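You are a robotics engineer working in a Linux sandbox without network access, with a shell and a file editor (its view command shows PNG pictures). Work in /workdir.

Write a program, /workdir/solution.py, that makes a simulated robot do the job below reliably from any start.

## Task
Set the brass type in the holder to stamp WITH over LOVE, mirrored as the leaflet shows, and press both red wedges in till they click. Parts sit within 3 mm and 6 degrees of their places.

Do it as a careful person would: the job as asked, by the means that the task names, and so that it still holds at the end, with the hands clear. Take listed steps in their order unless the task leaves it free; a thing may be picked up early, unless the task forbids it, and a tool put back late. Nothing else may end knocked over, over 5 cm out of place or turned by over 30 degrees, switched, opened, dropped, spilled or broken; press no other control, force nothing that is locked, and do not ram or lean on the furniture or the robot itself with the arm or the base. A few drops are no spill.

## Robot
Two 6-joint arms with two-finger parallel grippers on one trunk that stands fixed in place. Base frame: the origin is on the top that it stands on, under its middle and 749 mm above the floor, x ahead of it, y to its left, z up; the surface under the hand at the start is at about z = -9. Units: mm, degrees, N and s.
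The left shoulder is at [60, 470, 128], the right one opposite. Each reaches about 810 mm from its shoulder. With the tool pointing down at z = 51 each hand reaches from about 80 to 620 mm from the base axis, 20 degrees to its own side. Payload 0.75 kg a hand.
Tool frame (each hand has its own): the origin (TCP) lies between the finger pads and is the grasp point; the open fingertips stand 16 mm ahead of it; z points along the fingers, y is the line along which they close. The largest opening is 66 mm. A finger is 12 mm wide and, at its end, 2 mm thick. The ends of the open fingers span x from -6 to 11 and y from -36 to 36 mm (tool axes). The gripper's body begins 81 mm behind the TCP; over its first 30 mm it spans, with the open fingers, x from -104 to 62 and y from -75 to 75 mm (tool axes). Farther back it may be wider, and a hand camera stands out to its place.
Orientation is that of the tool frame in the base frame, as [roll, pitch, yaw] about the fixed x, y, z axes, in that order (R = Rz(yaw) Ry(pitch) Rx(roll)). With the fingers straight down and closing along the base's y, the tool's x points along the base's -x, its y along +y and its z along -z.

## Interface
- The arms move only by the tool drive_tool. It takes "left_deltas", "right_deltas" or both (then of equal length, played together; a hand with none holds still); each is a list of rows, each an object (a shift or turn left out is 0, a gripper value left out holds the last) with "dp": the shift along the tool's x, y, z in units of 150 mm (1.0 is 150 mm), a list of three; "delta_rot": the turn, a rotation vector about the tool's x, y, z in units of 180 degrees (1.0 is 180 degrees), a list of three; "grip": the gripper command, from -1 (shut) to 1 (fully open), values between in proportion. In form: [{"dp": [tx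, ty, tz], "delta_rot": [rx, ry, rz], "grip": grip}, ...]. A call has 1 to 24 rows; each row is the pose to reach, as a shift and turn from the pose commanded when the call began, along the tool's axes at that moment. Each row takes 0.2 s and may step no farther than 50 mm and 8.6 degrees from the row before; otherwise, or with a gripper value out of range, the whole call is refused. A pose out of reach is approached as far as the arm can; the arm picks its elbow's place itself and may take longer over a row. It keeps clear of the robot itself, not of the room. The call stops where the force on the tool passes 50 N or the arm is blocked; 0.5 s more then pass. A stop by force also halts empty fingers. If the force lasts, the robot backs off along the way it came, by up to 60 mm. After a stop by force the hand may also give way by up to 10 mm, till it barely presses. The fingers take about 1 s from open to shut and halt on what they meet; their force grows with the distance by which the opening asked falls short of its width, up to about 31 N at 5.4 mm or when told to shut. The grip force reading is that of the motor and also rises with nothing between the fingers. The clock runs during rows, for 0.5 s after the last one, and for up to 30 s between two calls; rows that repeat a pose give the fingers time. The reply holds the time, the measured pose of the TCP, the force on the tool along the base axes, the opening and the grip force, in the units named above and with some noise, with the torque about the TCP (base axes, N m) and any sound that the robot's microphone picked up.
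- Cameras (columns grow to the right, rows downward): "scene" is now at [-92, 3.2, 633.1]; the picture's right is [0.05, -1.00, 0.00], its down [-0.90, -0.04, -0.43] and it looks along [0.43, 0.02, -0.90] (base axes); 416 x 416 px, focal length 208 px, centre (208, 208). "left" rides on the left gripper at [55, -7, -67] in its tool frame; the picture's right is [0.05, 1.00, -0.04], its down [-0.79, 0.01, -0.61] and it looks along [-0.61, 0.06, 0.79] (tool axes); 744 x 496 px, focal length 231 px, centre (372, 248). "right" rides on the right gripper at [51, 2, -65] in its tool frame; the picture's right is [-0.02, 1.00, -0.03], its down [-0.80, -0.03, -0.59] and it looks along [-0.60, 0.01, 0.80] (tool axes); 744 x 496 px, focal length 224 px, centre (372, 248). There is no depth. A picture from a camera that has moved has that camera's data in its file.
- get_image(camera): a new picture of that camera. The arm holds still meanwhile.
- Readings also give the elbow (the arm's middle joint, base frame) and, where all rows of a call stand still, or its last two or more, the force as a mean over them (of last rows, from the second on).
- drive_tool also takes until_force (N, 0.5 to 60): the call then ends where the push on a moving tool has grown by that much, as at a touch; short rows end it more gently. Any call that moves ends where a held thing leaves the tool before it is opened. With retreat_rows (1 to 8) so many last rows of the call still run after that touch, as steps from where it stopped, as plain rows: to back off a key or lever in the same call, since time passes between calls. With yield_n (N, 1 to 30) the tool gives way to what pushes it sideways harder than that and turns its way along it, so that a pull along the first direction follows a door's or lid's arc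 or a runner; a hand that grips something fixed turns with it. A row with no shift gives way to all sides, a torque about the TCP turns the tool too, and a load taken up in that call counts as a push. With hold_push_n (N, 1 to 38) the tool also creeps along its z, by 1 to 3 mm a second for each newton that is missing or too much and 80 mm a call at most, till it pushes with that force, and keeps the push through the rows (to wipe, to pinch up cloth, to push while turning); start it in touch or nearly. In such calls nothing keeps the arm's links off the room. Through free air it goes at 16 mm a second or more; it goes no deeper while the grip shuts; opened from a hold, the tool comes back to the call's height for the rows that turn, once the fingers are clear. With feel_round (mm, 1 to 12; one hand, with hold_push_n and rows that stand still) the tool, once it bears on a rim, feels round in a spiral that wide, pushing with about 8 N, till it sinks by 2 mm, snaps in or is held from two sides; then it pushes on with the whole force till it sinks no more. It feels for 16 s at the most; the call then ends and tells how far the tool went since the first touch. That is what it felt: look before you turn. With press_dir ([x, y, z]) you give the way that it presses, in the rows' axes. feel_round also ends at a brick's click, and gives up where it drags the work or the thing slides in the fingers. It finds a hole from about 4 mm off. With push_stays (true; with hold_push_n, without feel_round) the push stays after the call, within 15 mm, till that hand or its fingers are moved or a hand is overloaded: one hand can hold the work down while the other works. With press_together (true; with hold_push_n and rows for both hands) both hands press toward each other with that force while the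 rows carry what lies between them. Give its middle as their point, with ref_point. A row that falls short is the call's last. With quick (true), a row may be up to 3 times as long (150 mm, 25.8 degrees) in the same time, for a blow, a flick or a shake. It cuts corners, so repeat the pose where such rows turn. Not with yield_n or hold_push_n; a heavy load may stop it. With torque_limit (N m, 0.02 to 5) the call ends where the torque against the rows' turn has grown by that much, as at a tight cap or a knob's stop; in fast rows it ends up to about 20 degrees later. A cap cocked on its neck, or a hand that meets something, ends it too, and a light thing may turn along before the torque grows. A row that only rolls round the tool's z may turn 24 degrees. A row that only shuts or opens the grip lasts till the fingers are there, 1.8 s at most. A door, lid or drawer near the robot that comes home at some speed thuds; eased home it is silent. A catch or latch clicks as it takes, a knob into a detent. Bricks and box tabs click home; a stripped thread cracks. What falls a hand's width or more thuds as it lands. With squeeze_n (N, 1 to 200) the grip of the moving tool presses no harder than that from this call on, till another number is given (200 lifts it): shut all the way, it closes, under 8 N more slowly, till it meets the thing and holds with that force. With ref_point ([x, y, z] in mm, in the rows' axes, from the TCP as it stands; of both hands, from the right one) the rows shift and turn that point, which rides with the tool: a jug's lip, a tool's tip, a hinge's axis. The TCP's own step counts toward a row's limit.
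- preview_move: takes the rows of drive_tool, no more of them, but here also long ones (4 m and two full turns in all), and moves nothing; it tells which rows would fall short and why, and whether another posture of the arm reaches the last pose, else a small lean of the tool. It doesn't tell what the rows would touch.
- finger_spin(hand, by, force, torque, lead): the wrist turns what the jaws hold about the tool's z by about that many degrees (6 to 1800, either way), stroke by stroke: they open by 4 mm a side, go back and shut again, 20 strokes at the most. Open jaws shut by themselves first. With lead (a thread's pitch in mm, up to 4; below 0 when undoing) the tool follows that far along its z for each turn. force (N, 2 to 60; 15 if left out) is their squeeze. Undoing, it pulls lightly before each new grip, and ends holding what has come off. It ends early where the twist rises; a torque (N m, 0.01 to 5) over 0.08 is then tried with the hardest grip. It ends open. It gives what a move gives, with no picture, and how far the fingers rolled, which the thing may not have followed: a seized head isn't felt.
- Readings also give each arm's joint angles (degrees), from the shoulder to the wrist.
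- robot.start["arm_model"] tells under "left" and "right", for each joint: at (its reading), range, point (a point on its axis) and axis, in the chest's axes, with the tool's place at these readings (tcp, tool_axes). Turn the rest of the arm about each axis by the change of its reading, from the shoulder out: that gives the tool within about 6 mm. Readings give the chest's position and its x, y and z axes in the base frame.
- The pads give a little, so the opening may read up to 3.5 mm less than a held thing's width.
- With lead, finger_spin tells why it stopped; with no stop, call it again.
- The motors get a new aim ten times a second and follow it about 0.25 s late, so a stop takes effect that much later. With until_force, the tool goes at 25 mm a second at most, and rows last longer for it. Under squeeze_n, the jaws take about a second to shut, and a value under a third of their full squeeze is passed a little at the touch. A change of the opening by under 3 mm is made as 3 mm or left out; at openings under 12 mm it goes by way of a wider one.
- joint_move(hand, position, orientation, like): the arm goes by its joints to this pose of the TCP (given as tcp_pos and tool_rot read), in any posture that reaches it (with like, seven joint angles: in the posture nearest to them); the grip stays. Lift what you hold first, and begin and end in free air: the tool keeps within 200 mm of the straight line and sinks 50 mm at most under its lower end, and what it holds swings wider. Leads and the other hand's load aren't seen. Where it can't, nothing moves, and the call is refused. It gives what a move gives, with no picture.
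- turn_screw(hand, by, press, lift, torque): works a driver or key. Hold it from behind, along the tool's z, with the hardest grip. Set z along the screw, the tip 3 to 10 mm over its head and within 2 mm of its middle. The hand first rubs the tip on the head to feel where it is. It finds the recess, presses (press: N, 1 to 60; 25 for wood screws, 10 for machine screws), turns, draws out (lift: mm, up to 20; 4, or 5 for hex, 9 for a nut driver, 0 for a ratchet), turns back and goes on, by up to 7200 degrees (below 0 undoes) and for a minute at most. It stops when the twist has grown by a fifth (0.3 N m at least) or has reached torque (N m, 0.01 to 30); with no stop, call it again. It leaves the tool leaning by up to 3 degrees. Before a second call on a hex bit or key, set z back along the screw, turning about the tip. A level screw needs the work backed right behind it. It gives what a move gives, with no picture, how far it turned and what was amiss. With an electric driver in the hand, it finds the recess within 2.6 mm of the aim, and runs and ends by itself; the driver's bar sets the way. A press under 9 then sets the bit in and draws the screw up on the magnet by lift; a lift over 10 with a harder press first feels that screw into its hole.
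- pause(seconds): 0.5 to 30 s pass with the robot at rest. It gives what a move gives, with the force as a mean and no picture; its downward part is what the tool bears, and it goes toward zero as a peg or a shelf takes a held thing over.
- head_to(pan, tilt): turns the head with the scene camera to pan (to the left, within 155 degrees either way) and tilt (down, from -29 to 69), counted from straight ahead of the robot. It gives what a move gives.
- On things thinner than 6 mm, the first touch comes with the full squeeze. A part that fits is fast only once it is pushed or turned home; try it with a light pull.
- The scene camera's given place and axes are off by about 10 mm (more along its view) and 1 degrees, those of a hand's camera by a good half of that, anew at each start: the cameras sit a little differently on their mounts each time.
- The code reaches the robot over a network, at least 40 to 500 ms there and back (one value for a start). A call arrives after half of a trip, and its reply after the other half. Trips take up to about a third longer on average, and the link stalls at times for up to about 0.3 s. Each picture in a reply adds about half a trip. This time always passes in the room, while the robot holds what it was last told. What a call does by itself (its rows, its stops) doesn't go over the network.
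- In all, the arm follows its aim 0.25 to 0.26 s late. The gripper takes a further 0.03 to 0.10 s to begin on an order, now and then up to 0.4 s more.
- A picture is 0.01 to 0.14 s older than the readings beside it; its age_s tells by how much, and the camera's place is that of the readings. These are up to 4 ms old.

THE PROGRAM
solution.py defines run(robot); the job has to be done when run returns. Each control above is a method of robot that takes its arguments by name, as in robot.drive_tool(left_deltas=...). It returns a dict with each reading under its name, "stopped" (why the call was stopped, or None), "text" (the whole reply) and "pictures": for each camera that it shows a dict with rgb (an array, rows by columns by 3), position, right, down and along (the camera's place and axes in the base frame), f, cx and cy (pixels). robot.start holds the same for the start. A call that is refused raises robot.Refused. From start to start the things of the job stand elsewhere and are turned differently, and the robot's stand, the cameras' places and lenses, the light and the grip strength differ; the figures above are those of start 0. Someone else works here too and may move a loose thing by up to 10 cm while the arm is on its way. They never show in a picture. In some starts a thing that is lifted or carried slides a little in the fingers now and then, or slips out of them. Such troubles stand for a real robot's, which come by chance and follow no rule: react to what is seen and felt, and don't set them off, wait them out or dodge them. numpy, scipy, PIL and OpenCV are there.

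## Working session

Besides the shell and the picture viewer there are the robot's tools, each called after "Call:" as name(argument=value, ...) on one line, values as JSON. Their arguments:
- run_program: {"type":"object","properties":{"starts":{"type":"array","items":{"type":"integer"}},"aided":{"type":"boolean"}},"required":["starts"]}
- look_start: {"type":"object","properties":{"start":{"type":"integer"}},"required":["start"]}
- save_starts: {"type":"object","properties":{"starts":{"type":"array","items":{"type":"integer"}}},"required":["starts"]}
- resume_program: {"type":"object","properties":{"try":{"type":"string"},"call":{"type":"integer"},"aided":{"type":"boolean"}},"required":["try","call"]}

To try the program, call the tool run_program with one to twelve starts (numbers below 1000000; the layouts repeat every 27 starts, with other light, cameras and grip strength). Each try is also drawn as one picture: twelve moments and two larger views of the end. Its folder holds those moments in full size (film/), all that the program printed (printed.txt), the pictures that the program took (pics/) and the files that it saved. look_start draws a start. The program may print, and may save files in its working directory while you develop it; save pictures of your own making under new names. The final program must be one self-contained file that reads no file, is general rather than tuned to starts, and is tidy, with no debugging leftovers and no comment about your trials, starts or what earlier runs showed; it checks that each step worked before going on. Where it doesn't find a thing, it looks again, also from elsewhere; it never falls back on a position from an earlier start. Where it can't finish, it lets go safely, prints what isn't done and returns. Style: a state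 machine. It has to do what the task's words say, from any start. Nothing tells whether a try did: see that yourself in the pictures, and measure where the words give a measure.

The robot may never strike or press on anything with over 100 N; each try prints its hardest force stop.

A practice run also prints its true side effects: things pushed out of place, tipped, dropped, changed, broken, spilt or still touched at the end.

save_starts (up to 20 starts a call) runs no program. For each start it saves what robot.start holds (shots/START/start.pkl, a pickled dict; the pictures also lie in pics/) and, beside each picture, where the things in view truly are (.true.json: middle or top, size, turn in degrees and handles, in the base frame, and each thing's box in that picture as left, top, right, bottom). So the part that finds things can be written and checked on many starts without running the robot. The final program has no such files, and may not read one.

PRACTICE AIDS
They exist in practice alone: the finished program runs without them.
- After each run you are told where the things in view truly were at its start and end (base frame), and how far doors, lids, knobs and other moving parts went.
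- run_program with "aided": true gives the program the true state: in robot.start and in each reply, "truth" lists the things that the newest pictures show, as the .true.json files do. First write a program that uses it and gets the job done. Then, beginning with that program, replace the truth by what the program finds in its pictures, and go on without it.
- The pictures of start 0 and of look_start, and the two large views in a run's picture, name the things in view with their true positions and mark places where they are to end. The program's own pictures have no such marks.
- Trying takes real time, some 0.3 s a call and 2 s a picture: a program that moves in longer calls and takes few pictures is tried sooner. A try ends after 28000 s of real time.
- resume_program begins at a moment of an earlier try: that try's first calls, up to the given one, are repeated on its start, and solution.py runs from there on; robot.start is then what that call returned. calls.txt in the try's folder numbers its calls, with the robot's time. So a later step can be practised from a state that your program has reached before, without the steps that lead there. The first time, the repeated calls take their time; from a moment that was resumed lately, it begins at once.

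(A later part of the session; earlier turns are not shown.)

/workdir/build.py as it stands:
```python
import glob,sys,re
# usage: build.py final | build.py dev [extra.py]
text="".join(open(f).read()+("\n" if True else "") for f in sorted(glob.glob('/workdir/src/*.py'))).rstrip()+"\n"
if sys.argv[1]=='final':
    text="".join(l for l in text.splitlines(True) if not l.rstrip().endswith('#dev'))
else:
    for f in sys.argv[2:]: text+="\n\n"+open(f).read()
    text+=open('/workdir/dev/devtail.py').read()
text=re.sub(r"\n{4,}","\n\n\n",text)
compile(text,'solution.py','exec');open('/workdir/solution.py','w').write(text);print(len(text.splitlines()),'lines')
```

```bash
cd /workdir && cat src/45_overview.py src/50_arm.py src/55_calibration.py
```

```text
# ------------------------------------------------------------ the table, seen by the head camera

MAP_CELL = 5.0
MAP_CORNER = np.array([-100.0, -900.0])
MAP_POINTS = np.dstack(np.mgrid[0:240, 0:360]) * MAP_CELL + MAP_CORNER


def disc(diameter):
    return cv2.getStructuringElement(cv2.MORPH_ELLIPSE, (int(diameter / MAP_CELL) | 1,) * 2)


def reshaped(mask, *steps):
    """A mask on the map after these (operation, diameter) steps."""
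    for operation, diameter in steps:
        mask = cv2.morphologyEx(mask.astype(np.uint8), operation, disc(diameter))
    return mask > 0


def hull_mask(points):
    cells = np.round((points - MAP_CORNER) / MAP_CELL)[:, ::-1].astype(np.int32)
    return cv2.fillConvexPoly(np.zeros(MAP_POINTS.shape[:2], np.uint8), cv2.convexHull(cells), 1) > 0


def map_patches(mask, least):
    return [cells[:, ::-1] * MAP_CELL + MAP_CORNER for cells in patches(mask, least / MAP_CELL ** 2)]


def look_up(grid, corner, cell, points):
    cells = np.clip(np.round((points - corner) / cell).astype(int), 0, np.array(grid.shape) - 1)
    return grid[tuple(np.moveaxis(cells, -1, 0))]


class Overview:
    """Where the table's sides, the holder, the trays, red spots, bare table and tall things are, to some 20 mm."""

    def __init__(self, view):
        x, y = MAP_POINTS[..., 0], np.abs(MAP_POINTS[..., 1])
        grey, brown, lighter = self.mixture(view, (x > 50) & (x < 200) & (y < 300), (x > 50) & (x < 520) & (y < 400))
        table = (np.abs(grey) < 0.55 - 0.5 * lighter.clip(0)) & (np.abs(brown) < 0.4) & (lighter > -0.7)
        self.bare = reshaped(table, (cv2.MORPH_OPEN, 20))
        top = hull_mask(np.concatenate(map_patches(reshaped(table & (x < 700) & (y < 720), (cv2.MORPH_OPEN, 50)), 8000)))
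        self.sides = np.array([np.median(np.max(side * MAP_POINTS[..., 1] * top, 1)[50:110]) for side in (1, -1)])
        wood = reshaped(top & (brown > 0.5), (cv2.MORPH_CLOSE, 15), (cv2.MORPH_OPEN, 70))
        self.trays = [cv2.boxPoints(cv2.minAreaRect(patch.astype(np.float32))) for patch in map_patches(wood, 25000)]
        red = top & (grey > 0.6) & (brown > 0.9 - 0.2 * grey.clip(0, 3.5)) & (grey + brown > 1.9)
        low = reshaped(wood, (cv2.MORPH_CLOSE, 40)) | reshaped(red, (cv2.MORPH_DILATE, 15))
        other = reshaped(~table & ~low, (cv2.MORPH_CLOSE, 10), (cv2.MORPH_OPEN, 25), (cv2.MORPH_CLOSE, 20))
        metal = reshaped(~table & ~wood & (grey > 0.2) & (lighter > -0.7), (cv2.MORPH_OPEN, 10), (cv2.MORPH_CLOSE, 45))
        self.holder = self.find_holder(metal, other, top & (x > 120) & (x < 550) & (y < 300))
        other &= ~hull_mask(box((-72, 80), (-110, 110), (0,))[:, :2] + self.holder)
        amid_clutter = cv2.blur(other.astype(np.float32), (17, 17)) > 0.45
        self.red_spots = [patch.mean(0) for patch in map_patches(red & ~amid_clutter, 40)]
        robot = (norm(MAP_POINTS) < 70) | (x < 180) & (y > 345)
        self.columns = self.find_columns(view.pose[:3, 3], other, top & ~robot)

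    @staticmethod
    def mixture(view, mostly_table, work):
        """Each map cell's tint as shares of grey and of the trays' brown in the table's colour,
        and its brightness against the table's."""
        ground = np.dstack([MAP_POINTS, np.zeros(MAP_POINTS.shape[:2])])
        plan = sample(view.rgb, view.project(apply(inverse(view.pose), ground)))
        logs = np.log(cv2.GaussianBlur(plan, (0, 0), 0.8).clip(0) + 8)
        colour = logs - logs[..., 1:2] * (1, 0, 1)
        colour -= np.median(colour[mostly_table], 0)
        tints = colour[work & (colour[..., 1] > -0.35)][:, ::2]
        kinds = np.array([(0, 0), (0.2, 0.17), (0.39, -0.13)])
        for _ in range(3):
            nearest = np.argmin(norm(tints[:, None] - kinds), 1)
            kinds = np.array([np.median(np.r_[tints[nearest == kind], kinds[kind:kind + 1]], 0) for kind in range(3)])
        shares = (colour[..., ::2] - kinds[0]) @ np.linalg.inv(kinds[1:] - kinds[0])
        return shares[..., 0], shares[..., 1], colour[..., 1]

    @staticmethod
    def find_holder(metal, other, allowed):
        """The holder is a patch of metal of its size with little else round it."""
        inner, outer = (cv2.blur(mask.astype(np.float32), size) for mask, size in ((metal, (33, 21)), (other, (55, 41))))
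        return MAP_POINTS.reshape(-1, 2)[np.argmax((inner - outer) * allowed)]

    @staticmethod
    def find_columns(eye, other, allowed):
        """Seen from above, a tall thing is a streak that runs from its foot away from the camera."""
        columns = []
        ranges = np.arange(100, 1300, MAP_CELL)
        inland = reshaped(allowed, (cv2.MORPH_ERODE, 50))
        for angle in np.arange(-85, 85, 0.7) * DEG:
            line = eye[:2] + ranges[:, None] * (np.cos(angle), np.sin(angle))
            covered = np.r_[False, look_up(other, MAP_CORNER, MAP_CELL, line[:-1]), False]
            for first, last in np.flatnonzero(np.diff(covered)).reshape(-1, 2):
                height = eye[2] * (1 - (ranges[first] + 25) / ranges[last])
                if height > 50 and look_up(inland, MAP_CORNER, MAP_CELL, line[first]):
                    columns += [(*spot, min(height + 15, 300)) for spot in line[first:first + 8]]
        return np.array(columns).reshape(-1, 3)

# --------------------------------------------------------------------------------- driving an arm

ROW_TIME, ROWS_A_CALL, WIDE_OPEN = 0.2, 24, 66.0
DOWN = np.diag([-1.0, 1.0, -1.0])

# How far each joint rests from its order: always, per N m of load, by friction, and by friction per N m.
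TRAIL = np.ravel([(0, 0.06, 0.08, 0, 0, 0.02), (0, 0.155, 0.105, 0.25, 0.1, 0),
                  (0.13, 0.36, 0.4, 0.1, 0.19, 0.11), (0, 0.05, 0, 0, 0, 0)]) * DEG
TRAIL_DOUBT = np.ravel([(0.03, 0.08, 0.1, 0.05, 0.05, 0.05), (0, 0.03, 0.03, 0.2, 0.2, 0),
                        (0.05, 0.15, 0.15, 0.06, 0.1, 0.06), (0, 0.02, 0.02, 0, 0, 0)]) * DEG
JOINT_GIVE = np.array([0.15, 0.15, 0.13, 0.3, 0.3, 0.3]) * DEG


class Setback(Exception):
    """A step did not work, and has to be begun again from what the cameras now show."""


def pointing_down(position, yaw=0.0, lean=0.0):
    """A hand's pose. With a lean above 0 its camera looks down more steeply."""
    return pose(position, rot_z(yaw) @ DOWN @ rot_y(lean))


def timed(path, speed):
    """The pose for each row of a move along a path that starts and ends gently."""
    steps = np.array([difference(after, before) for before, after in zip(path, path[1:])])
    rows = np.r_[0, np.cumsum(np.hypot(norm(steps[:, :3]) / (speed * ROW_TIME), norm(steps[:, 3:]) / (6.5 * DEG)) + 1e-6)]
    count = int(rows[-1] + 4)
    pace = np.minimum(np.minimum(np.arange(count) + 0.7, np.arange(count)[::-1] * 0.8 + 0.4), 2.5)
    places = np.interp(np.cumsum(pace) / pace.sum() * rows[-1], rows, np.arange(len(path)))
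    legs = np.minimum(places.astype(int), len(steps) - 1)
    return np.array([nudged(path[leg], (place - leg) * steps[leg]) for leg, place in zip(legs, places)])


class Arm:
    """One arm. Its hand's frame lies between the fingertips, with the tool's axes.

    errors holds what the readings miss: six joint offsets, the shift and tilt of the shoulder,
    and a nudge of the hand. trail tells how the joints sag and stick; it is learnt on the way
    and allowed for in every order.
    """

    def __init__(self, robot, side):
        self.robot, self.side = robot, side
        self.errors = np.zeros(17)
        self.trail, self.trail_doubt = TRAIL, np.diag(TRAIL_DOUBT ** 2)
        self.mount = None
        self.read_mounts = []
        self.grip = WIDE_OPEN
        self.clicked = False
        self.other = self.last_path = None
        self.read(robot.start)
        self.order, self.in_step = self.joints, False

    def read(self, reply):
        rotation = Rotation.from_euler("xyz", reply[f"{self.side}_tool_rot"], degrees=True).as_matrix()
        self.tool = pose(reply[f"{self.side}_tcp_pos"], rotation)
        self.joints = joints_for(self.side, self.tool)
        self.opening = reply[f"{self.side}_opening"]
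        text = reply.get("text", "")
        self.clicked |= bool(re.search(r"heard:.*(snap|click)", text))
        self.stopped = reply.get("stopped") or ("out of reach" if "out of reach" in text else None)
        self.reply = reply

    @property
    def stand(self):
        shoulder = SHOULDERS[self.side]
        return pose(shoulder + self.errors[6:9], spin((*self.errors[9:11], 0))) @ pose(-shoulder)

    @property
    def fingertips(self):
        return nudged(FINGERTIPS, self.errors[11:])

    @property
    def hand(self):
        return self.stand @ linkage(self.side, self.joints + self.errors[:6])[0] @ self.fingertips

    def joints_at(self, hands):
        return joints_for(self.side, inverse(self.stand) @ hands @ inverse(self.fingertips)) - self.errors[:6]

    def joints_of(self, given):
        """The joints' readings, which a camera's given pose tells more finely than a reply."""
        first = self.read_mounts[0]
        return joints_for(self.side, given @ nudged(first, np.mean([difference(each, first) for each in self.read_mounts], 0)))

    def look(self):
        view = View(self.robot.get_image(camera=self.side)["pictures"][self.side])
        if len(self.read_mounts) < 12:
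            self.read_mounts.append(inverse(view.given) @ self.tool)
        self.joints = self.joints_of(view.given)
        if self.mount is None:
            self.find_fingers(view)
        view.pose = self.hand @ self.mount
        view.covers = finger_solids(inverse(self.mount), self.opening + 2, 0.7)
        return view

    def find_fingers(self, view):
        """Measures where the camera truly sits from where it sees the fingers."""
        model, given = finger_model(self.opening), self.read_mounts[-1] @ FINGERTIPS
        shifts = box(*[np.arange(-15, 15.1, 1.5)] * 2, np.arange(-21, 21.1, 3))
        fit = max((fit_model(view, model, start, 1, np.diag(spread(6, 0.4) ** 2), prior=given)
                   for start in rough_poses(view, model, [given], 1, shifts, 4)), key=lambda each: each.support)
        note("fingers", self.side, fit.support, difference(fit.frame, given)[:3])  #dev
        if fit.support < 0.6:
            raise Setback(f"the {self.side} camera doesn't show its fingers clearly")
        self.mount = inverse(fit.frame)

    def trail_terms(self, joints, ways):
        loads = joint_loads(self.side, joints)
        return np.hstack([np.diag(term) for term in (np.ones(6), loads, -ways, -ways * np.abs(loads))])

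    def learn_trail(self, ways):
        slopes = jacobian(self.side, self.joints)
        terms = slopes @ self.trail_terms(self.joints, ways)
        noise = np.diag(spread(0.45, 0.15) ** 2) + slopes * (np.where(ways, 0.03, 3) * DEG) ** 2 @ slopes.T
        surprise = slopes @ (self.joints - self.order) - terms @ self.trail
        weight = np.linalg.inv(terms @ self.trail_doubt @ terms.T + noise)
        if surprise @ weight @ surprise > 40:  #dev
            note("surprise", self.side, surprise / spread(1, 1))  #dev
        self.in_step &= surprise @ weight @ surprise < 40
        if self.in_step:
            gain = self.trail_doubt @ terms.T @ weight
            self.trail, self.trail_doubt = self.trail + gain @ surprise, self.trail_doubt - gain @ terms @ self.trail_doubt

    def orders_for(self, targets):
        """Joint orders that lead through these joint angles in spite of friction, and the way
        in which each joint moves last."""
        ways = np.zeros_like(targets)
        reached = self.joints
        for way, target in zip(ways, targets):
            way[:] = np.sign(target - reached) * (np.abs(target - reached) > 0.025 * DEG)
            reached = np.where(way, target, reached)
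        for row in range(len(ways) - 2, -1, -1):
            ways[row] = np.where(ways[row], ways[row], ways[row + 1])
        for row in range(1, len(ways)):
            ways[row] = np.where(ways[row], ways[row], ways[row - 1])
        return [np.where(way, target - self.trail_terms(target, way) @ self.trail, self.order)
                for target, way in zip([self.joints, *targets], [ways[0], *ways])], ways[-1]

    def send(self, orders, **options):
        """Plays joint orders, a row each, and tells whether they all ran."""
        tools = [linkage(self.side, self.order)[0]]
        for order in orders:
            last = tools[-1]
            step = difference(linkage(self.side, order)[0], last)
            count = 1 + int(max(norm(step[:3]) / 49, norm(step[3:]) / (8.4 * DEG)))
            tools += [nudged(last, step * (part + 1) / count) for part in range(count)]
        for chunk in np.array_split(np.arange(1, len(tools)), -((1 - len(tools)) // ROWS_A_CALL)):
            steps = inverse(tools[chunk[0] - 1]) @ np.array(tools)[chunk]
            rows = [{"dp": (step[:3, 3] / 150).tolist(), "delta_rot": (spin_of(step[:3, :3]) / np.pi).tolist(),
                     "grip": 2 * self.grip / WIDE_OPEN - 1} for step in steps]
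            self.read(self.robot.drive_tool(**{f"{self.side}_deltas": rows}, **options))
            if self.stopped:
                for arm in (self, self.other):
                    arm.read(self.reply)
                    arm.order, arm.in_step = arm.joints, False
                return False
        self.order = orders[-1]
        return True

    def follow(self, path, speed=150.0, grip=None, touching=False):
        """Leads the hand along a path. Moves that touch nothing teach the joints' trail."""
        self.grip = self.grip if grip is None else float(grip)
        self.last_path = timed([self.hand, *path], speed)
        targets = self.joints_at(self.last_path)
        orders, ways = self.orders_for(targets)
        before = self.joints  #dev
        if not self.send(orders + orders[-1:]):
            raise Setback(f"the {self.side} arm was stopped: {self.stopped}")
        record("move", side=self.side, before=before, targets=targets, orders=orders, ways=ways, joints=self.joints, touching=touching, in_step=self.in_step, error=difference(self.hand, path[-1]))  #dev
        if not touching:
            self.learn_trail(ways)

    def go(self, goal, speed=60.0, grip=None, touching=False):
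        self.follow([goal], speed, grip, touching)

    def back_off(self):
        """Goes a little way back along the path on which the arm was stopped."""
        reached = np.argmin([norm(difference(each, self.hand) / spread(3, 1)) for each in self.last_path])
        self.follow(self.last_path[reached::-1][:5], 60, touching=True)

        self.grip = float(opening)
        self.send([self.order] * 4)

    def press_down(self):
        """Presses ever harder on what the fingertips touch, till it clicks; then eases off."""
        touch, spot = self.order, self.hand[:3, 3]
        per_newton = -JOINT_GIVE * jacobian(self.side, self.joints)[2] / 1000
        for force in range(5, 85, 5):
            order = touch + force * per_newton
            if not self.send([(self.order + order) / 2] + [order] * 3):
                return
            drift = self.hand[:3, 3] - spot
            note("press", force, drift, self.reply[f"{self.side}_force"])  #dev
            if self.clicked or norm(self.reply[f"{self.side}_force"]) > 43 or norm(drift[:2]) > 4.5 or drift[2] < -12:
                break
        self.send(list(np.linspace(self.order, touch, 6)[1:]))

    def fall_in_step(self):
        """After a stop it is only roughly known what pose the arm holds as its order; this gives it one."""
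        if not self.in_step:
            self.order = self.joints - self.trail_terms(self.joints, np.zeros(6)) @ self.trail
            tool = linkage(self.side, self.order)[0]
            orientation = Rotation.from_matrix(tool[:3, :3]).as_euler("xyz", degrees=True)
            self.read(self.robot.joint_move(hand=self.side, position=tool[:3, 3].tolist(), orientation=orientation.tolist(),
                                            like=self.reply[f"{self.side}_joint angles"]))
            note("sync", self.side, (self.joints - self.order) / DEG, self.reply["stopped"])  #dev
            self.in_step = not self.stopped

# ------------------------------------------------- calibrating both arms on the bolted-down holder

ARM_DOUBT = np.r_[np.array([1.5, 1.5, 1.5, 3, 2, 3]) * DEG, spread(3, 0.4)[:5], spread((0.4, 0.4, 0.8), 0.3)]


class Calibration:
    """Estimates the holder's place and size and the arms' errors from all views of the holder."""

    def __init__(self, arms, spot):
        self.arms = arms
        self.prior = np.r_[spot, 5.0, -90 * DEG, 1.0, np.zeros(2 * len(ARM_DOUBT))]
        self.stiffness = np.diag(np.r_[30, 30, 6, 20 * DEG, 0.06, ARM_DOUBT, ARM_DOUBT] ** -2.0)
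        self.state, self.covariance = self.prior.copy(), np.linalg.inv(self.stiffness)
        self.sightings = []

    @property
    def holder(self):
        return pose(self.state[:3], rot_z(self.state[3]))

    @property
    def scale(self):
        return self.state[4]

    @property
    def table(self):
        return self.state[2] - HOLDER_FLOOR * self.scale

    def columns(self, arm):
        return 5 + len(ARM_DOUBT) * self.arms.index(arm) + np.arange(len(ARM_DOUBT))

    def mismatch(self, arm, joints, seen):
        """How far off the holder is where a view puts it, and how that changes with the state.
        seen is its pose in the camera's frame, were its scale 1."""
        tool, points, axes = linkage(arm.side, joints + arm.errors[:6])
        stand = arm.stand
        hand = stand @ tool @ arm.fingertips
        camera = hand @ arm.mount
        holder = camera @ pose(seen[:3, 3] * self.scale, seen[:3, :3])

        def turns(about, through):
            return np.c_[np.cross(about, holder[:3, 3] - through), about]

        slopes = np.zeros((6, len(self.state)))
        slopes[(0, 1, 2, 5), (0, 1, 2, 3)] = -1
        slopes[:3, 4] = camera[:3, :3] @ seen[:3, 3]
        slopes[:, self.columns(arm)] = np.r_[
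            turns(axes @ stand[:3, :3].T, apply(stand, points)), np.eye(3, 6), turns(np.eye(2, 3), SHOULDERS[arm.side]),
            hand[:3, :3].T @ np.eye(3, 6), turns(hand[:3, :3].T, hand[:3, 3])].T
        return difference(holder, self.holder), slopes

    def doubt(self, arm, view):
        """The covariance of the holder's pose in this view's frame."""
        seen = inverse(view.pose) @ self.holder
        slopes = self.mismatch(arm, arm.joints, pose(seen[:3, 3] / self.scale, seen[:3, :3]))[1]
        slopes = np.kron(np.eye(2), view.pose[:3, :3].T) @ slopes
        return 2 * slopes @ self.covariance @ slopes.T + np.diag(spread(0.5, 0.15) ** 2)

    def add(self, arm, view, fit):
        turn = np.kron(np.eye(2), view.pose[:3, :3])
        noise = 4 * turn @ np.linalg.inv(fit.information + 1e-6 * np.eye(6)) @ turn.T + np.diag(spread(0.15, 0.06) ** 2)
        self.sightings.append((arm, view.given, pose(fit.frame[:3, 3] / self.scale, fit.frame[:3, :3]), np.linalg.inv(noise)))
        joints = [each.joints_of(given) for each, given, _, _ in self.sightings]
        for tolerance in (1e6, 300, 30, 15):
            matrix, pull = self.stiffness.copy(), self.stiffness @ (self.prior - self.state)
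            for (each, _, seen, weight), angles in zip(self.sightings, joints):
                off, slopes = self.mismatch(each, angles, seen)
                weighted = slopes.T @ weight / (1 + off @ weight @ off / tolerance)
                matrix += weighted @ slopes
                pull -= weighted @ off
            self.covariance = np.linalg.inv(matrix)
            self.state = self.state + self.covariance @ pull
            for each in self.arms:
                each.errors = self.state[self.columns(each)]
        view.pose = arm.hand @ arm.mount
        note("calibration", arm.side, self.state[:3], self.state[3] / DEG, self.scale, off / spread(1, 1))  #dev

    def sight_holder(self, arm, view, covers=()):
        """Finds the holder in a view and learns from it. Gives its pose as seen from there, or None."""
        model, doubt = holder_model(), self.doubt(arm, view)
        expected = inverse(view.pose) @ self.holder
        axes = expected[:3, :3]
        reach = np.minimum(2.2 * np.sqrt(np.diag(axes.T @ doubt[:3, :3] @ axes)), (55, 55, 30))
        guesses = [expected]
        if reach.max() > 4:
            swing = np.ceil(min(2.2 * np.sqrt(np.trace(doubt[3:, 3:])) / DEG, 24) / 3 - 0.5) * 3
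            frames = [expected @ pose(rotation=rot_z(yaw * DEG)) for yaw in np.arange(-swing, swing + 1, 3)]
            shifts = box(*[np.arange(-(far // step), far // step + 1) * step for far, step in zip(reach, (2.5, 2.5, 7))])
            guesses = [fit_model(view, model, start, self.scale, 4 * doubt, (10, 8, 6, 4, 3, 2), covers, expected)
                       for start in rough_poses(view, model, frames, self.scale, shifts @ axes.T, 6, covers, blur=2.5)]
            guesses = [max(guesses, key=lambda each: each.support).frame]
        fit = max((fit_model(view, model, guesses[0] @ pose((along, 0, 0)), self.scale, 4 * doubt, (3, 2, 2, 1.5), covers, expected)
                   for along in ((0, -3, 3) if reach[0] > 2 else (0,))), key=lambda each: each.support)
        note("holder", fit.support, fit.count, reach, (inverse(expected) @ fit.frame)[:3, 3])  #dev
        if fit.support < 0.6 or fit.count < 60:
            return None
        self.add(arm, view, fit)
        seen = self.sightings[-1][2]
        return pose(apply(view.pose, seen[:3, 3] * self.scale), self.holder[:3, :3])
```

```bash
cd /workdir && cat src/60_room.py src/65_planning.py; cat dev/verdict.py; cat dev/devtail.py
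```

```text
# ------------------------------------------------------------------------ room for the hands

RELIEF_CORNER, RELIEF_SHAPE = np.array([-50.0, -620.0]), (750, 1240)
SPACE_CELL = 10.0
OUT_OF_THE_QUESTION = 40.0
ROBOT_HALF_WIDTH = 575.0

# The robot keeps this point of its hand so far from a drum round the foot of its arm.
GUARDED_POINT, GUARD_GAP, GUARD_DRUM = np.array([-10.0, 0.0, -63.0, 1.0]), 58.0, 100.0


@lru_cache(None)
def hand_points(opening):
    """Points on the fingers' ends, on the hand's underside, and all over the hand."""
    def fingers(heights, count):
        return np.concatenate([box(np.linspace(-5 - min(0.36 * up, 25), 5 + min(0.25 * up, 20), count),
                                   np.outer((1, -1), opening / 2 + np.array([min(0.1 * up, 5), 2 + 0.42 * up])).ravel(),
                                   (-up,)) for up in heights])

    underside = np.r_[fingers((40, 60, 80), 3), box((44, 62), (-12, 12), (-75, -105)),
                      box((-32, 32), np.linspace(-75, 75, 8), (-97,)),
                      box((-60, -85, -110), (-28, -9, 9, 28), (-106,)), box((-113,), (-28, -9, 9, 28), (-130, -165))]
    whole = np.r_[fingers((0, 20), 2), underside, box((-32, 32), (-75, 0, 75), (-130,)),
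                  box((-30, 30), (-30, 30), (-165, -205, -245))]
    return fingers((0, 4, 8, 13, 19, 27), 4), underside, whole


class Room:
    """What stands in the arms' way: a relief of the low things, the distance to tall ones, and
    the walls that may stand at the table's sides."""

    def __init__(self, overview, shift):
        self.overview, self.shift = overview, shift
        self.trays = [tray + shift for tray in overview.trays]
        self.walls = np.maximum(overview.sides + shift[1] * np.array([1, -1]) - 20, ROBOT_HALF_WIDTH)
        ground = MAP_POINTS[::2, ::2]
        heights = np.where(norm(ground) < 40, 500.0, 0.0)
        for shoulder in SHOULDERS.values():
            heights[norm(ground - shoulder[:2]) < 45] = 150
        cells = np.round((overview.columns[:, :2] + shift - MAP_CORNER) / SPACE_CELL).astype(int)
        np.maximum.at(heights, tuple(np.clip(cells, 0, np.array(heights.shape) - 1).T), overview.columns[:, 2])
        self.space = distance_transform_edt(heights[..., None] <= np.arange(0, 520, SPACE_CELL)) * SPACE_CELL
        self.lay_out(-5.0, [])

    def lay_out(self, table, solids):
        """Builds the relief anew from the table's height and the solids that are on it."""
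        def raise_to(relief, outline, height):
            cells = cv2.convexHull(np.round(outline[:, :2] - RELIEF_CORNER)[:, ::-1].astype(np.int32))
            cv2.fillConvexPoly(relief, cells, float(height))

        fine, rims = np.full((2, *RELIEF_SHAPE), table, np.float32)
        plates = [box((-45, 165), (side * 365, side * ROBOT_HALF_WIDTH), (22,)) for side in (1, -1)] + [box((-55, 55), (-55, 55), (15,))]
        for corners in sorted(plates + [solid.corners for solid in solids], key=lambda corners: corners[:, 2].max()):
            raise_to(fine, corners, corners[:, 2].max())
        for tray in self.trays:
            raise_to(rims, tray, table + TRAY_RIM)
        self.table = table
        self.coarse = cv2.dilate(np.maximum(fine, rims), np.ones((23, 23), np.uint8))
        self.fine = cv2.dilate(np.where(fine > table + 1, fine, fine - 4), np.ones((3, 3), np.uint8))

    def ground_at(self, spot):
        depth = max([cv2.pointPolygonTest(tray.astype(np.float32), (spot[0], spot[1]), True) for tray in self.trays] + [-99])
        return self.table + TRAY_FLOOR * np.clip(0.5 + depth / 40, 0, 1)

    def height_at(self, spot):
        return look_up(self.coarse, RELIEF_CORNER, 1, spot[:2])

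    def clearance(self, points):
        return look_up(self.space, np.r_[MAP_CORNER, 0], SPACE_CELL, points)

    def cost(self, arm, hands, opening):
        """How awkward each of these poses is for an arm: 0 where it has reach and room to spare."""
        hands = np.asarray(hands)
        joints = arm.joints_at(hands)
        spare = np.minimum(joints - JOINT_LIMITS[:, 0], JOINT_LIMITS[:, 1] - joints) / DEG
        spare[:, 2] = np.minimum(spare[:, 2], (joints[:, 2] - ELBOW_CRANK) / DEG - 14)
        spare[:, 4] = np.minimum(spare[:, 4], joints[:, 4] / DEG - 12)
        cost = np.sum((18 - spare).clip(0) ** 2 / 100 + OUT_OF_THE_QUESTION * (spare < 3), 1) + 0.02 * joints[:, 5] ** 2
        near = cost < OUT_OF_THE_QUESTION
        hands, joints = hands[near], joints[near]
        fingers, underside, whole = (points @ hands[:, :3, :3].transpose(0, 2, 1) + hands[:, None, :3, 3]
                                     for points in hand_points(round(opening)))
        for relief, points, margin in ((self.fine, fingers, 0.5), (self.coarse, underside, 8.0)):
            sunk = (look_up(relief, RELIEF_CORNER, 1, points[..., :2]) + margin - points[..., 2]).max(1).clip(0)
            cost[near] += sunk * (0.5 + 0.15 * sunk)
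        elbows, elbow_backs = (SHOULDERS[arm.side] + UPPER_ARM * np.c_[
            np.sin(upper) * np.cos(joints[:, 0]), np.sin(upper) * np.sin(joints[:, 0]), np.cos(upper)]
            for upper in (joints[:, 1] + ELBOW_CRANK, joints[:, 1] - 6 * DEG))
        wrists = hands[:, :3, 3] - hands[:, :3, 2] * (HAND_LENGTH + FINGERTIPS[2, 3])
        forearms = wrists[:, None] + np.linspace(0, 1, 9)[:, None] * (elbows - wrists)[:, None]
        clearance = np.minimum(self.clearance(whole).min(1), self.clearance(forearms).min(1) - 30)
        across = np.c_[whole[..., 1], elbow_backs[:, 1]]
        to_wall = np.minimum(self.walls[0] - across, self.walls[1] + across).min(1)
        guarded = hands @ GUARDED_POINT
        beyond = np.c_[norm(guarded[:, :2] - SHOULDERS[arm.side][:2]), guarded[:, 2]] - GUARD_DRUM
        to_guard = norm(beyond.clip(0)) - GUARD_GAP
        for gap, wanted, give in ((clearance, 50, 20), (to_wall, 40, 13), (to_guard, 30, 14)):
            cost[near] += ((wanted - gap).clip(0) / give) ** 4
        return cost

    def free_spots(self):
        """Places on the bare table where a part can be put down."""
        bare = reshaped(self.overview.bare, (cv2.MORPH_CLOSE, 45), (cv2.MORPH_ERODE, 85))[::2, ::2]
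        spots = np.insert(MAP_POINTS[::2, ::2][bare] + self.shift, 2, self.table, 1)
        around = spots[:, None, :2] + box((-25, 0, 25), (-25, 0, 25), (0,))[:, :2]
        flat = look_up(self.coarse, RELIEF_CORNER, 1, around).max(1) < self.table + 1
        return spots[flat & (self.clearance(spots + 100 * UP) > 85) & (spots[:, 0] > 80)]

# ------------------------------------------------------------------------------------ planning

GREATEST_LEAN = 52 * DEG
GRIP_PLAY, HOVER, TRAVEL_HEIGHT = 9.0, 34.0, 65.0
COST_OF_A_PICK = 2.5
CLEAR_SIGHT = rot_y(-20 * DEG)[:, 2]


class NoView(Setback):
    """No hand can bring its camera over a place."""


@lru_cache(None)
def grasp_turns():
    """The hand's rotations in a part's frame that close the fingers on two opposite faces."""
    return np.array([faces @ rot_z(flip) @ DOWN @ rot_y(angle * DEG) for faces in (UPRIGHT, rot_z(90 * DEG), rot_x(90 * DEG))
                     for flip in (0, np.pi) for angle in range(0, 360, 5)])


def grasps_of(part):
    """The hand's poses in a part's frame, with the fingertips just short of its middle."""
    grasps = np.tile(np.eye(4), (len(grasp_turns()), 1, 1))
    grasps[:, :3, :3] = grasp_turns()
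    grasps[:, :3, 3] = UP * BODY_HEIGHT * part.scale / 2 - 1.5 * grasp_turns()[:, :, 2]
    return grasps


def span_of(part, grasp):
    return np.abs(grasp[..., :3, 1]) @ part.size


def grasp_costs(room, arms, part, grasps, along=None):
    """How awkward it is for each arm to get to the part, where it is, and away with each grasp.
    In the holder, along is the way to the letters that are already set."""
    hands = part.frame @ grasps
    lean = np.arccos(np.clip(-hands[:, 2, 2], -1, 1))
    across = np.abs(grasps[:, 1, 1]) > 0.9
    camera_low = (-hands[:, 2, 0]).clip(0)
    if along is None:
        prices = 0.7 * (lean / GREATEST_LEAN) ** 2 + 0.3 * camera_low + 1.5 * ~across
    else:
        over_neighbour = (-hands[:, :3, 2] @ along - (part.size[0] - 12) / 30).clip(0)
        prices = np.where(across, 3 * (lean / GREATEST_LEAN) ** 2 + 3 * camera_low + 20 * over_neighbour, np.inf)
    possible = (lean < GREATEST_LEAN) & (np.abs(hands[:, 2, 1]) < 0.6) & np.isfinite(prices)
    costs = np.full((len(arms), len(grasps)), np.inf)
    spans = span_of(part, grasps).round()
    for span in np.unique(spans[possible]):
        chosen = possible & (spans == span)
        stages = np.r_[hands[chosen], hands[chosen] @ pose(-HOVER * UP), pose((TRAVEL_HEIGHT - 12) * UP) @ hands[chosen]]
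        costs[:, chosen] = [room.cost(arm, stages, span + GRIP_PLAY).reshape(3, -1).max(0) for arm in arms]
    return np.where(costs + prices < OUT_OF_THE_QUESTION, costs + prices, np.inf)


@dataclass
class Transfer:
    """One pick and place: by which arm, with which grasp, and where to."""
    arm: Arm
    grasp: np.ndarray
    target: np.ndarray
    final: bool
    cost: float


def stopovers(room, part, goal, rests):
    """Poses on the bare table in which the part may be put down to be gripped anew."""
    spots = room.free_spots()
    merit = np.minimum(room.clearance(spots + 100 * UP), 170) - 0.2 * (norm(spots - part.middle) + norm(spots - goal[:3, 3]))
    frames = []
    for _ in range(5):
        if len(spots):
            spot = spots[merit.argmax()]
            frames += [Part.resting(part.name, part.scale, spot, rot_z(yaw * DEG) @ rest).frame
                       for rest in np.unique(np.round(rests), axis=0) for yaw in range(0, 360, 30)]
            apart = norm(spots - spot) > 70
            spots, merit = spots[apart], merit[apart]
    return frames


def plan_transfer(room, arms, part, goal, failed):
    """The first pick and place on the cheapest way to bring a part to its goal in the holder.
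    A letter not yet read is first stood on the table. Grasps like those of failed transfers count as dearer."""
    grasps = grasps_of(part)
    goals = [goal, goal @ pose(rotation=rot_z(np.pi))][:1 + (part.name in REVERSIBLE)]
    pick = grasp_costs(room, arms, part, grasps)
    for transfer in failed:
        pick[arms.index(transfer.arm)] += 1.5 * (np.sum(grasp_turns() * transfer.grasp[:3, :3], (1, 2)) > 2.9)
    pick = pick.ravel()
    frames = list(goals)
    costs = [grasp_costs(room, arms, part.at(frame), grasps, goal[:3, 0]).ravel() for frame in goals]
    unread = part.name != WEDGE and part.score < SURE
    if unread or np.min(pick + costs) > 2 * COST_OF_A_PICK:
        rests = [UPRIGHT] + part.tumbled * [ON_SIDE, ON_SIDE.T, rot_x(np.arctan2(*part.frame[2, 1:3].round()))]
        frames += stopovers(room, part, goal, rests)
        costs += [grasp_costs(room, arms, part.at(frame), grasps).ravel() for frame in frames[len(goals):]]
    costs = np.array(costs)
    onward = np.where(np.arange(len(frames)) < len(goals), 0, np.inf)
    for picks in range(5):
        if unread and picks == 2:
            costs[:len(goals)] = onward[:len(goals)] = onward[np.array(frames)[:, 2, 2] < 0.5] = np.inf
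        once_held = np.min(costs + onward[:, None], 0)
        onward = np.minimum(onward, COST_OF_A_PICK + np.min(costs + once_held, 1))
    totals = pick + costs + onward[:, None]
    place, choice = np.unravel_index(totals.argmin(), totals.shape)
    note("plan", part.name, arms[choice // len(grasps)].side, "costs", pick[choice], costs[place, choice], onward[place], "grasp z", grasps[choice % len(grasps)][:3, 2], "to", frames[place][:3, 3], frames[place][:3, 2])  #dev
    if np.isinf(totals.min()):
        raise Setback(f"no grasp brings the {part.name} to its place")
    return Transfer(arms[choice // len(grasps)], grasps[choice % len(grasps)], frames[place], place < len(goals), totals.min())


def swinging_path(start, end, turn, corners, window):
    """A path over some corners on which the hand turns about the vertical within a window."""
    points = np.array([start[:3, 3], *corners, end[:3, 3]])
    along = np.r_[0, np.cumsum(norm(np.diff(points, axis=0)) + 1e-6)]
    rest = spin_of(start[:3, :3].T @ rot_z(-turn) @ end[:3, :3])
    first, last = np.interp(window, (0, 1), (along[1], along[-2]))
    turning = np.linspace(first, last, 2 + int((abs(turn) + norm(rest)) * 6))
    marks = np.unique(np.r_[np.arange(0, along[-1], 25), along, turning])
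    return [pose([np.interp(mark, along, axis) for axis in points.T], rot_z(share * turn) @ start[:3, :3] @ spin(share * rest))
            for mark, share in zip(marks, np.clip((marks - first) / (last - first), 0, 1))]


def plan_path(room, arm, goal):
    """A clear path for the hand, which travels over the low things and no higher than needed."""
    start, floor = arm.hand, room.table + TRAVEL_HEIGHT
    turn = (yaw_of(goal, 1) - yaw_of(start, 1) + np.pi) % (2 * np.pi) - np.pi
    travel = (arm.joints_at(goal) - arm.joints) @ (1, 0, 0, 0, 0, -1)
    turn += 2 * np.pi * np.round((travel - turn) / (2 * np.pi))
    middle = (start[:3, 3] + goal[:3, 3]) / 2
    detours = [np.zeros(3)] + [rot_z(angle * DEG)[:, 0] * far for far in (60, 130) for angle in range(0, 360, 60)]
    options = [(0.01 * rise + 0.004 * norm(detour) + 0.1 * (window != (0, 1)), rise, detour, window)
               for rise in (0, 60, 130, 210) for detour in detours
               for window in ((0, 1), (0, 0.05), (0.95, 1), (0.45, 0.55))]
    best_cost, best_path = np.inf, None
    for price, rise, detour, window in sorted(options, key=lambda option: option[0]):
        if price >= best_cost:
            break
        corners = [np.r_[point[:2], max(point[2], floor + rise)] for point in (start[:3, 3], middle + detour, goal[:3, 3])]
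        path = swinging_path(start, goal, turn, corners, window)
        costs = room.cost(arm, path, max(arm.opening, 40))
        jump = np.abs(np.diff(arm.joints_at(np.array(path)), axis=0)).max() > 60 * DEG
        cost = price + np.max(costs - np.linspace(costs[0], costs[-1], len(path))) + 100 * jump
        if cost < best_cost:
            best_cost, best_path = cost, path
    if best_cost > 0.3:  #dev
        note("path", arm.side, best_cost, max(each[2, 3] for each in best_path))  #dev
    if best_cost > OUT_OF_THE_QUESTION:
        raise Setback(f"the {arm.side} hand has no clear path")
    return best_path


def plan_look(room, arms, point, distance, yaws=range(-180, 180, 20), slant=10):
    """An arm and a pose from which its camera sees a point well clear of the fingers.
    slant is the angle wanted between the line of sight and the vertical."""
    best = (OUT_OF_THE_QUESTION, None, None)
    for arm in arms:
        camera = np.array([50.0, 0.0, -83.0]) if arm.mount is None else arm.mount[:3, 3]
        outward = unit(np.cross(point - SHOULDERS[arm.side], UP))
        hands, prices = [], []
        for yaw, lean, reach, farther in itertools.product(yaws, (-25, -10, 5, 15), (0, 15, 30), (0, 40, 100)):
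            turn = spin(outward * reach * DEG) @ pointing_down(point, yaw * DEG, lean * DEG)[:3, :3]
            sight = turn @ CLEAR_SIGHT
            hands.append(pose(point - sight * (distance + farther) - turn @ camera, turn))
            prices.append(0.02 * farther + 0.04 * abs(np.arccos(-sight[2]) / DEG - slant))
        effort = np.abs(arm.joints_at(np.array(hands)) - arm.joints) @ (0.5, 0.3, 0.3, 0.1, 0.1, 0.2)
        costs = room.cost(arm, hands, WIDE_OPEN) + prices + effort + 0.01 * norm(point - SHOULDERS[arm.side])
        best = min(best, (costs.min(), arm, hands[costs.argmin()]), key=lambda option: option[0])
    if best[1] is None:
        raise NoView("no hand can look there")
    return best[1:]


def plan_press(room, arms, point):
    """The arm, and the pose of its shut hand, that press down best on a point."""
    options = []
    for arm in arms:
        outward = unit(np.cross(point - SHOULDERS[arm.side], UP))
        turns = list(itertools.product((0, 6, 12), range(0, 360, 15)))
        hands = [pose(point, spin(outward * reach * DEG) @ rot_z(yaw * DEG) @ DOWN) for reach, yaw in turns]
        costs = room.cost(arm, hands, 0) + [0.15 * reach for reach, _ in turns] + 0.01 * norm(point - SHOULDERS[arm.side])
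        options.append((costs.min(), arm, hands[costs.argmin()]))
    cost, arm, hand = min(options, key=lambda option: option[0])
    if cost > OUT_OF_THE_QUESTION:
        raise Setback("no hand reaches the wedge")
    return arm, hand


def plan_put_down(room, arm, part):
    """Where on the bare table an arm can set down the part that it holds."""
    grasp = inverse(part.frame) @ arm.hand
    rests = sorted(BOX_TURNS, key=lambda rest: -rest[2] @ part.frame[2, :3])[:1]
    frames = stopovers(room, part, part.frame, rests)
    costs = room.cost(arm, np.array(frames) @ grasp, arm.opening + GRIP_PLAY)
    return Transfer(arm, grasp, frames[costs.argmin()], False, costs.min())
# judges aided runs from the truth in log.pkl, and lists the setbacks
import pickle,sys,re,glob,numpy as np,os
for run in sorted(sum([glob.glob(f'/workdir/runs/{a}*') for a in sys.argv[1:]],[]),key=lambda r:(r.split('_')[0],int(r.split('start')[1]))):
    if not os.path.exists(run+'/notes.txt'): print(run,'no notes');continue
    N=open(run+'/notes.txt').read().splitlines();P=open(run+'/printed.txt').read()
    snaps=sum('snap' in l for l in N if 'REPLY' in l)
    pf=[re.findall(r'[-\d.]+',N[i+1])[-1] for i,l in enumerate(N) if 'REPLY' in l and 'snap' in l and 'press' in N[i+1]]
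    print(os.path.basename(run),'OK ' if 'Not done' not in P and 'CRASH' not in P else 'FAIL',N[-1],'snaps',snaps,pf,'picks',sum('STATE PICK' in l for l in N),'search',sum('STATE SEARCH' in l for l in N))
    for l in N:
        if 'SETBACK' in l or 'CRASH' in l or ('REPLY' in l and 'snap' not in l and 'left the tool' not in l): print('    ',l[:170])


import pickle as _pickle, time as _time, traceback as _traceback
np.set_printoptions(precision=2, suppress=True, linewidth=250)
_LOG = []
_N = {"call": 0, "pic": 0, "t": 0}
_OUT = []
def note(*a):
    _OUT.append(f"[{_N['call']} p{_N['pic']} {_N['t']:.0f}s] " + " ".join(f"{x:.3g}" if isinstance(x, (float, np.floating)) else " ".join(str(x).split()) for x in a))
def record(kind, **kw):
    _LOG.append(dict(kind=kind, call=_N["call"], pic=_N["pic"], **kw))
class _Spy:
    def __init__(s, r): s.r = r; s.start = r.start; s.Refused = r.Refused
    def __getattr__(s, n):
        def f(**kw):
            r = getattr(s.r, n)(**kw); _N["call"] += 1; _N["pic"] += bool(r.get("pictures")); _N["t"] = r.get("time", _N["t"])
            record("call", name=n, kw=kw, reply={k: ({c: {a: b for a, b in p.items() if a != "rgb"} for c, p in v.items()} if k == "pictures" else v) for k, v in r.items()})
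            if r.get("stopped") or any(w in r["text"].lower() for w in ("sound", "click", "thud", "heard")): note("REPLY", n, r.get("stopped"), "|", [l for l in r["text"].splitlines() if not l.startswith(("left_", "right_", "chest", "head", "time"))])
            return r
        return f
_run = run
def run(robot):
    t0 = _time.process_time(); record("start", reply={k: v for k, v in robot.start.items() if k != "pictures"})
    try: _run(_Spy(robot))
    except Exception: note("CRASH", _traceback.format_exc()); print("CRASH", _traceback.format_exc()[-600:])
    note("cpu", _time.process_time() - t0)
    _pickle.dump(_LOG, open("log.pkl", "wb")); open("notes.txt", "w").write("\n".join(_OUT) + "\n")
    print(_OUT[-1])
_fit_part = fit_part
def _pack(solids): return [(s.corners, np.c_[s.normals, s.offsets]) for s in solids]
def fit_part(view, part, doubt, covers=(), *a, **k):
    import sys
    r = _fit_part(view, part, doubt, covers, *a, **k)
    who = sys._getframe(1).f_code.co_name
    if who not in ("upright_letters", "resting_wedge", "fit_in_views"):
        record("fit", who=who, name=part.name, prior=part.frame.copy(), scale=part.scale, doubt=doubt, covers=_pack(covers), fingers=_pack(view.covers), pose=view.pose, a=a, k=k, frame=r.frame.copy(), score=r.score)
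    return r
_upright = upright_letters
def upright_letters(view, centre, scale, radius):
    r = _upright(view, centre, scale, radius)
    record("scan", centre=centre, scale=scale, radius=radius, pose=view.pose, fingers=_pack(view.covers), found=[(p.name, p.frame, p.score) for p in r])
    return r
```

```bash
cd /workdir && python3 build.py dev
```

```text
2027 lines
```

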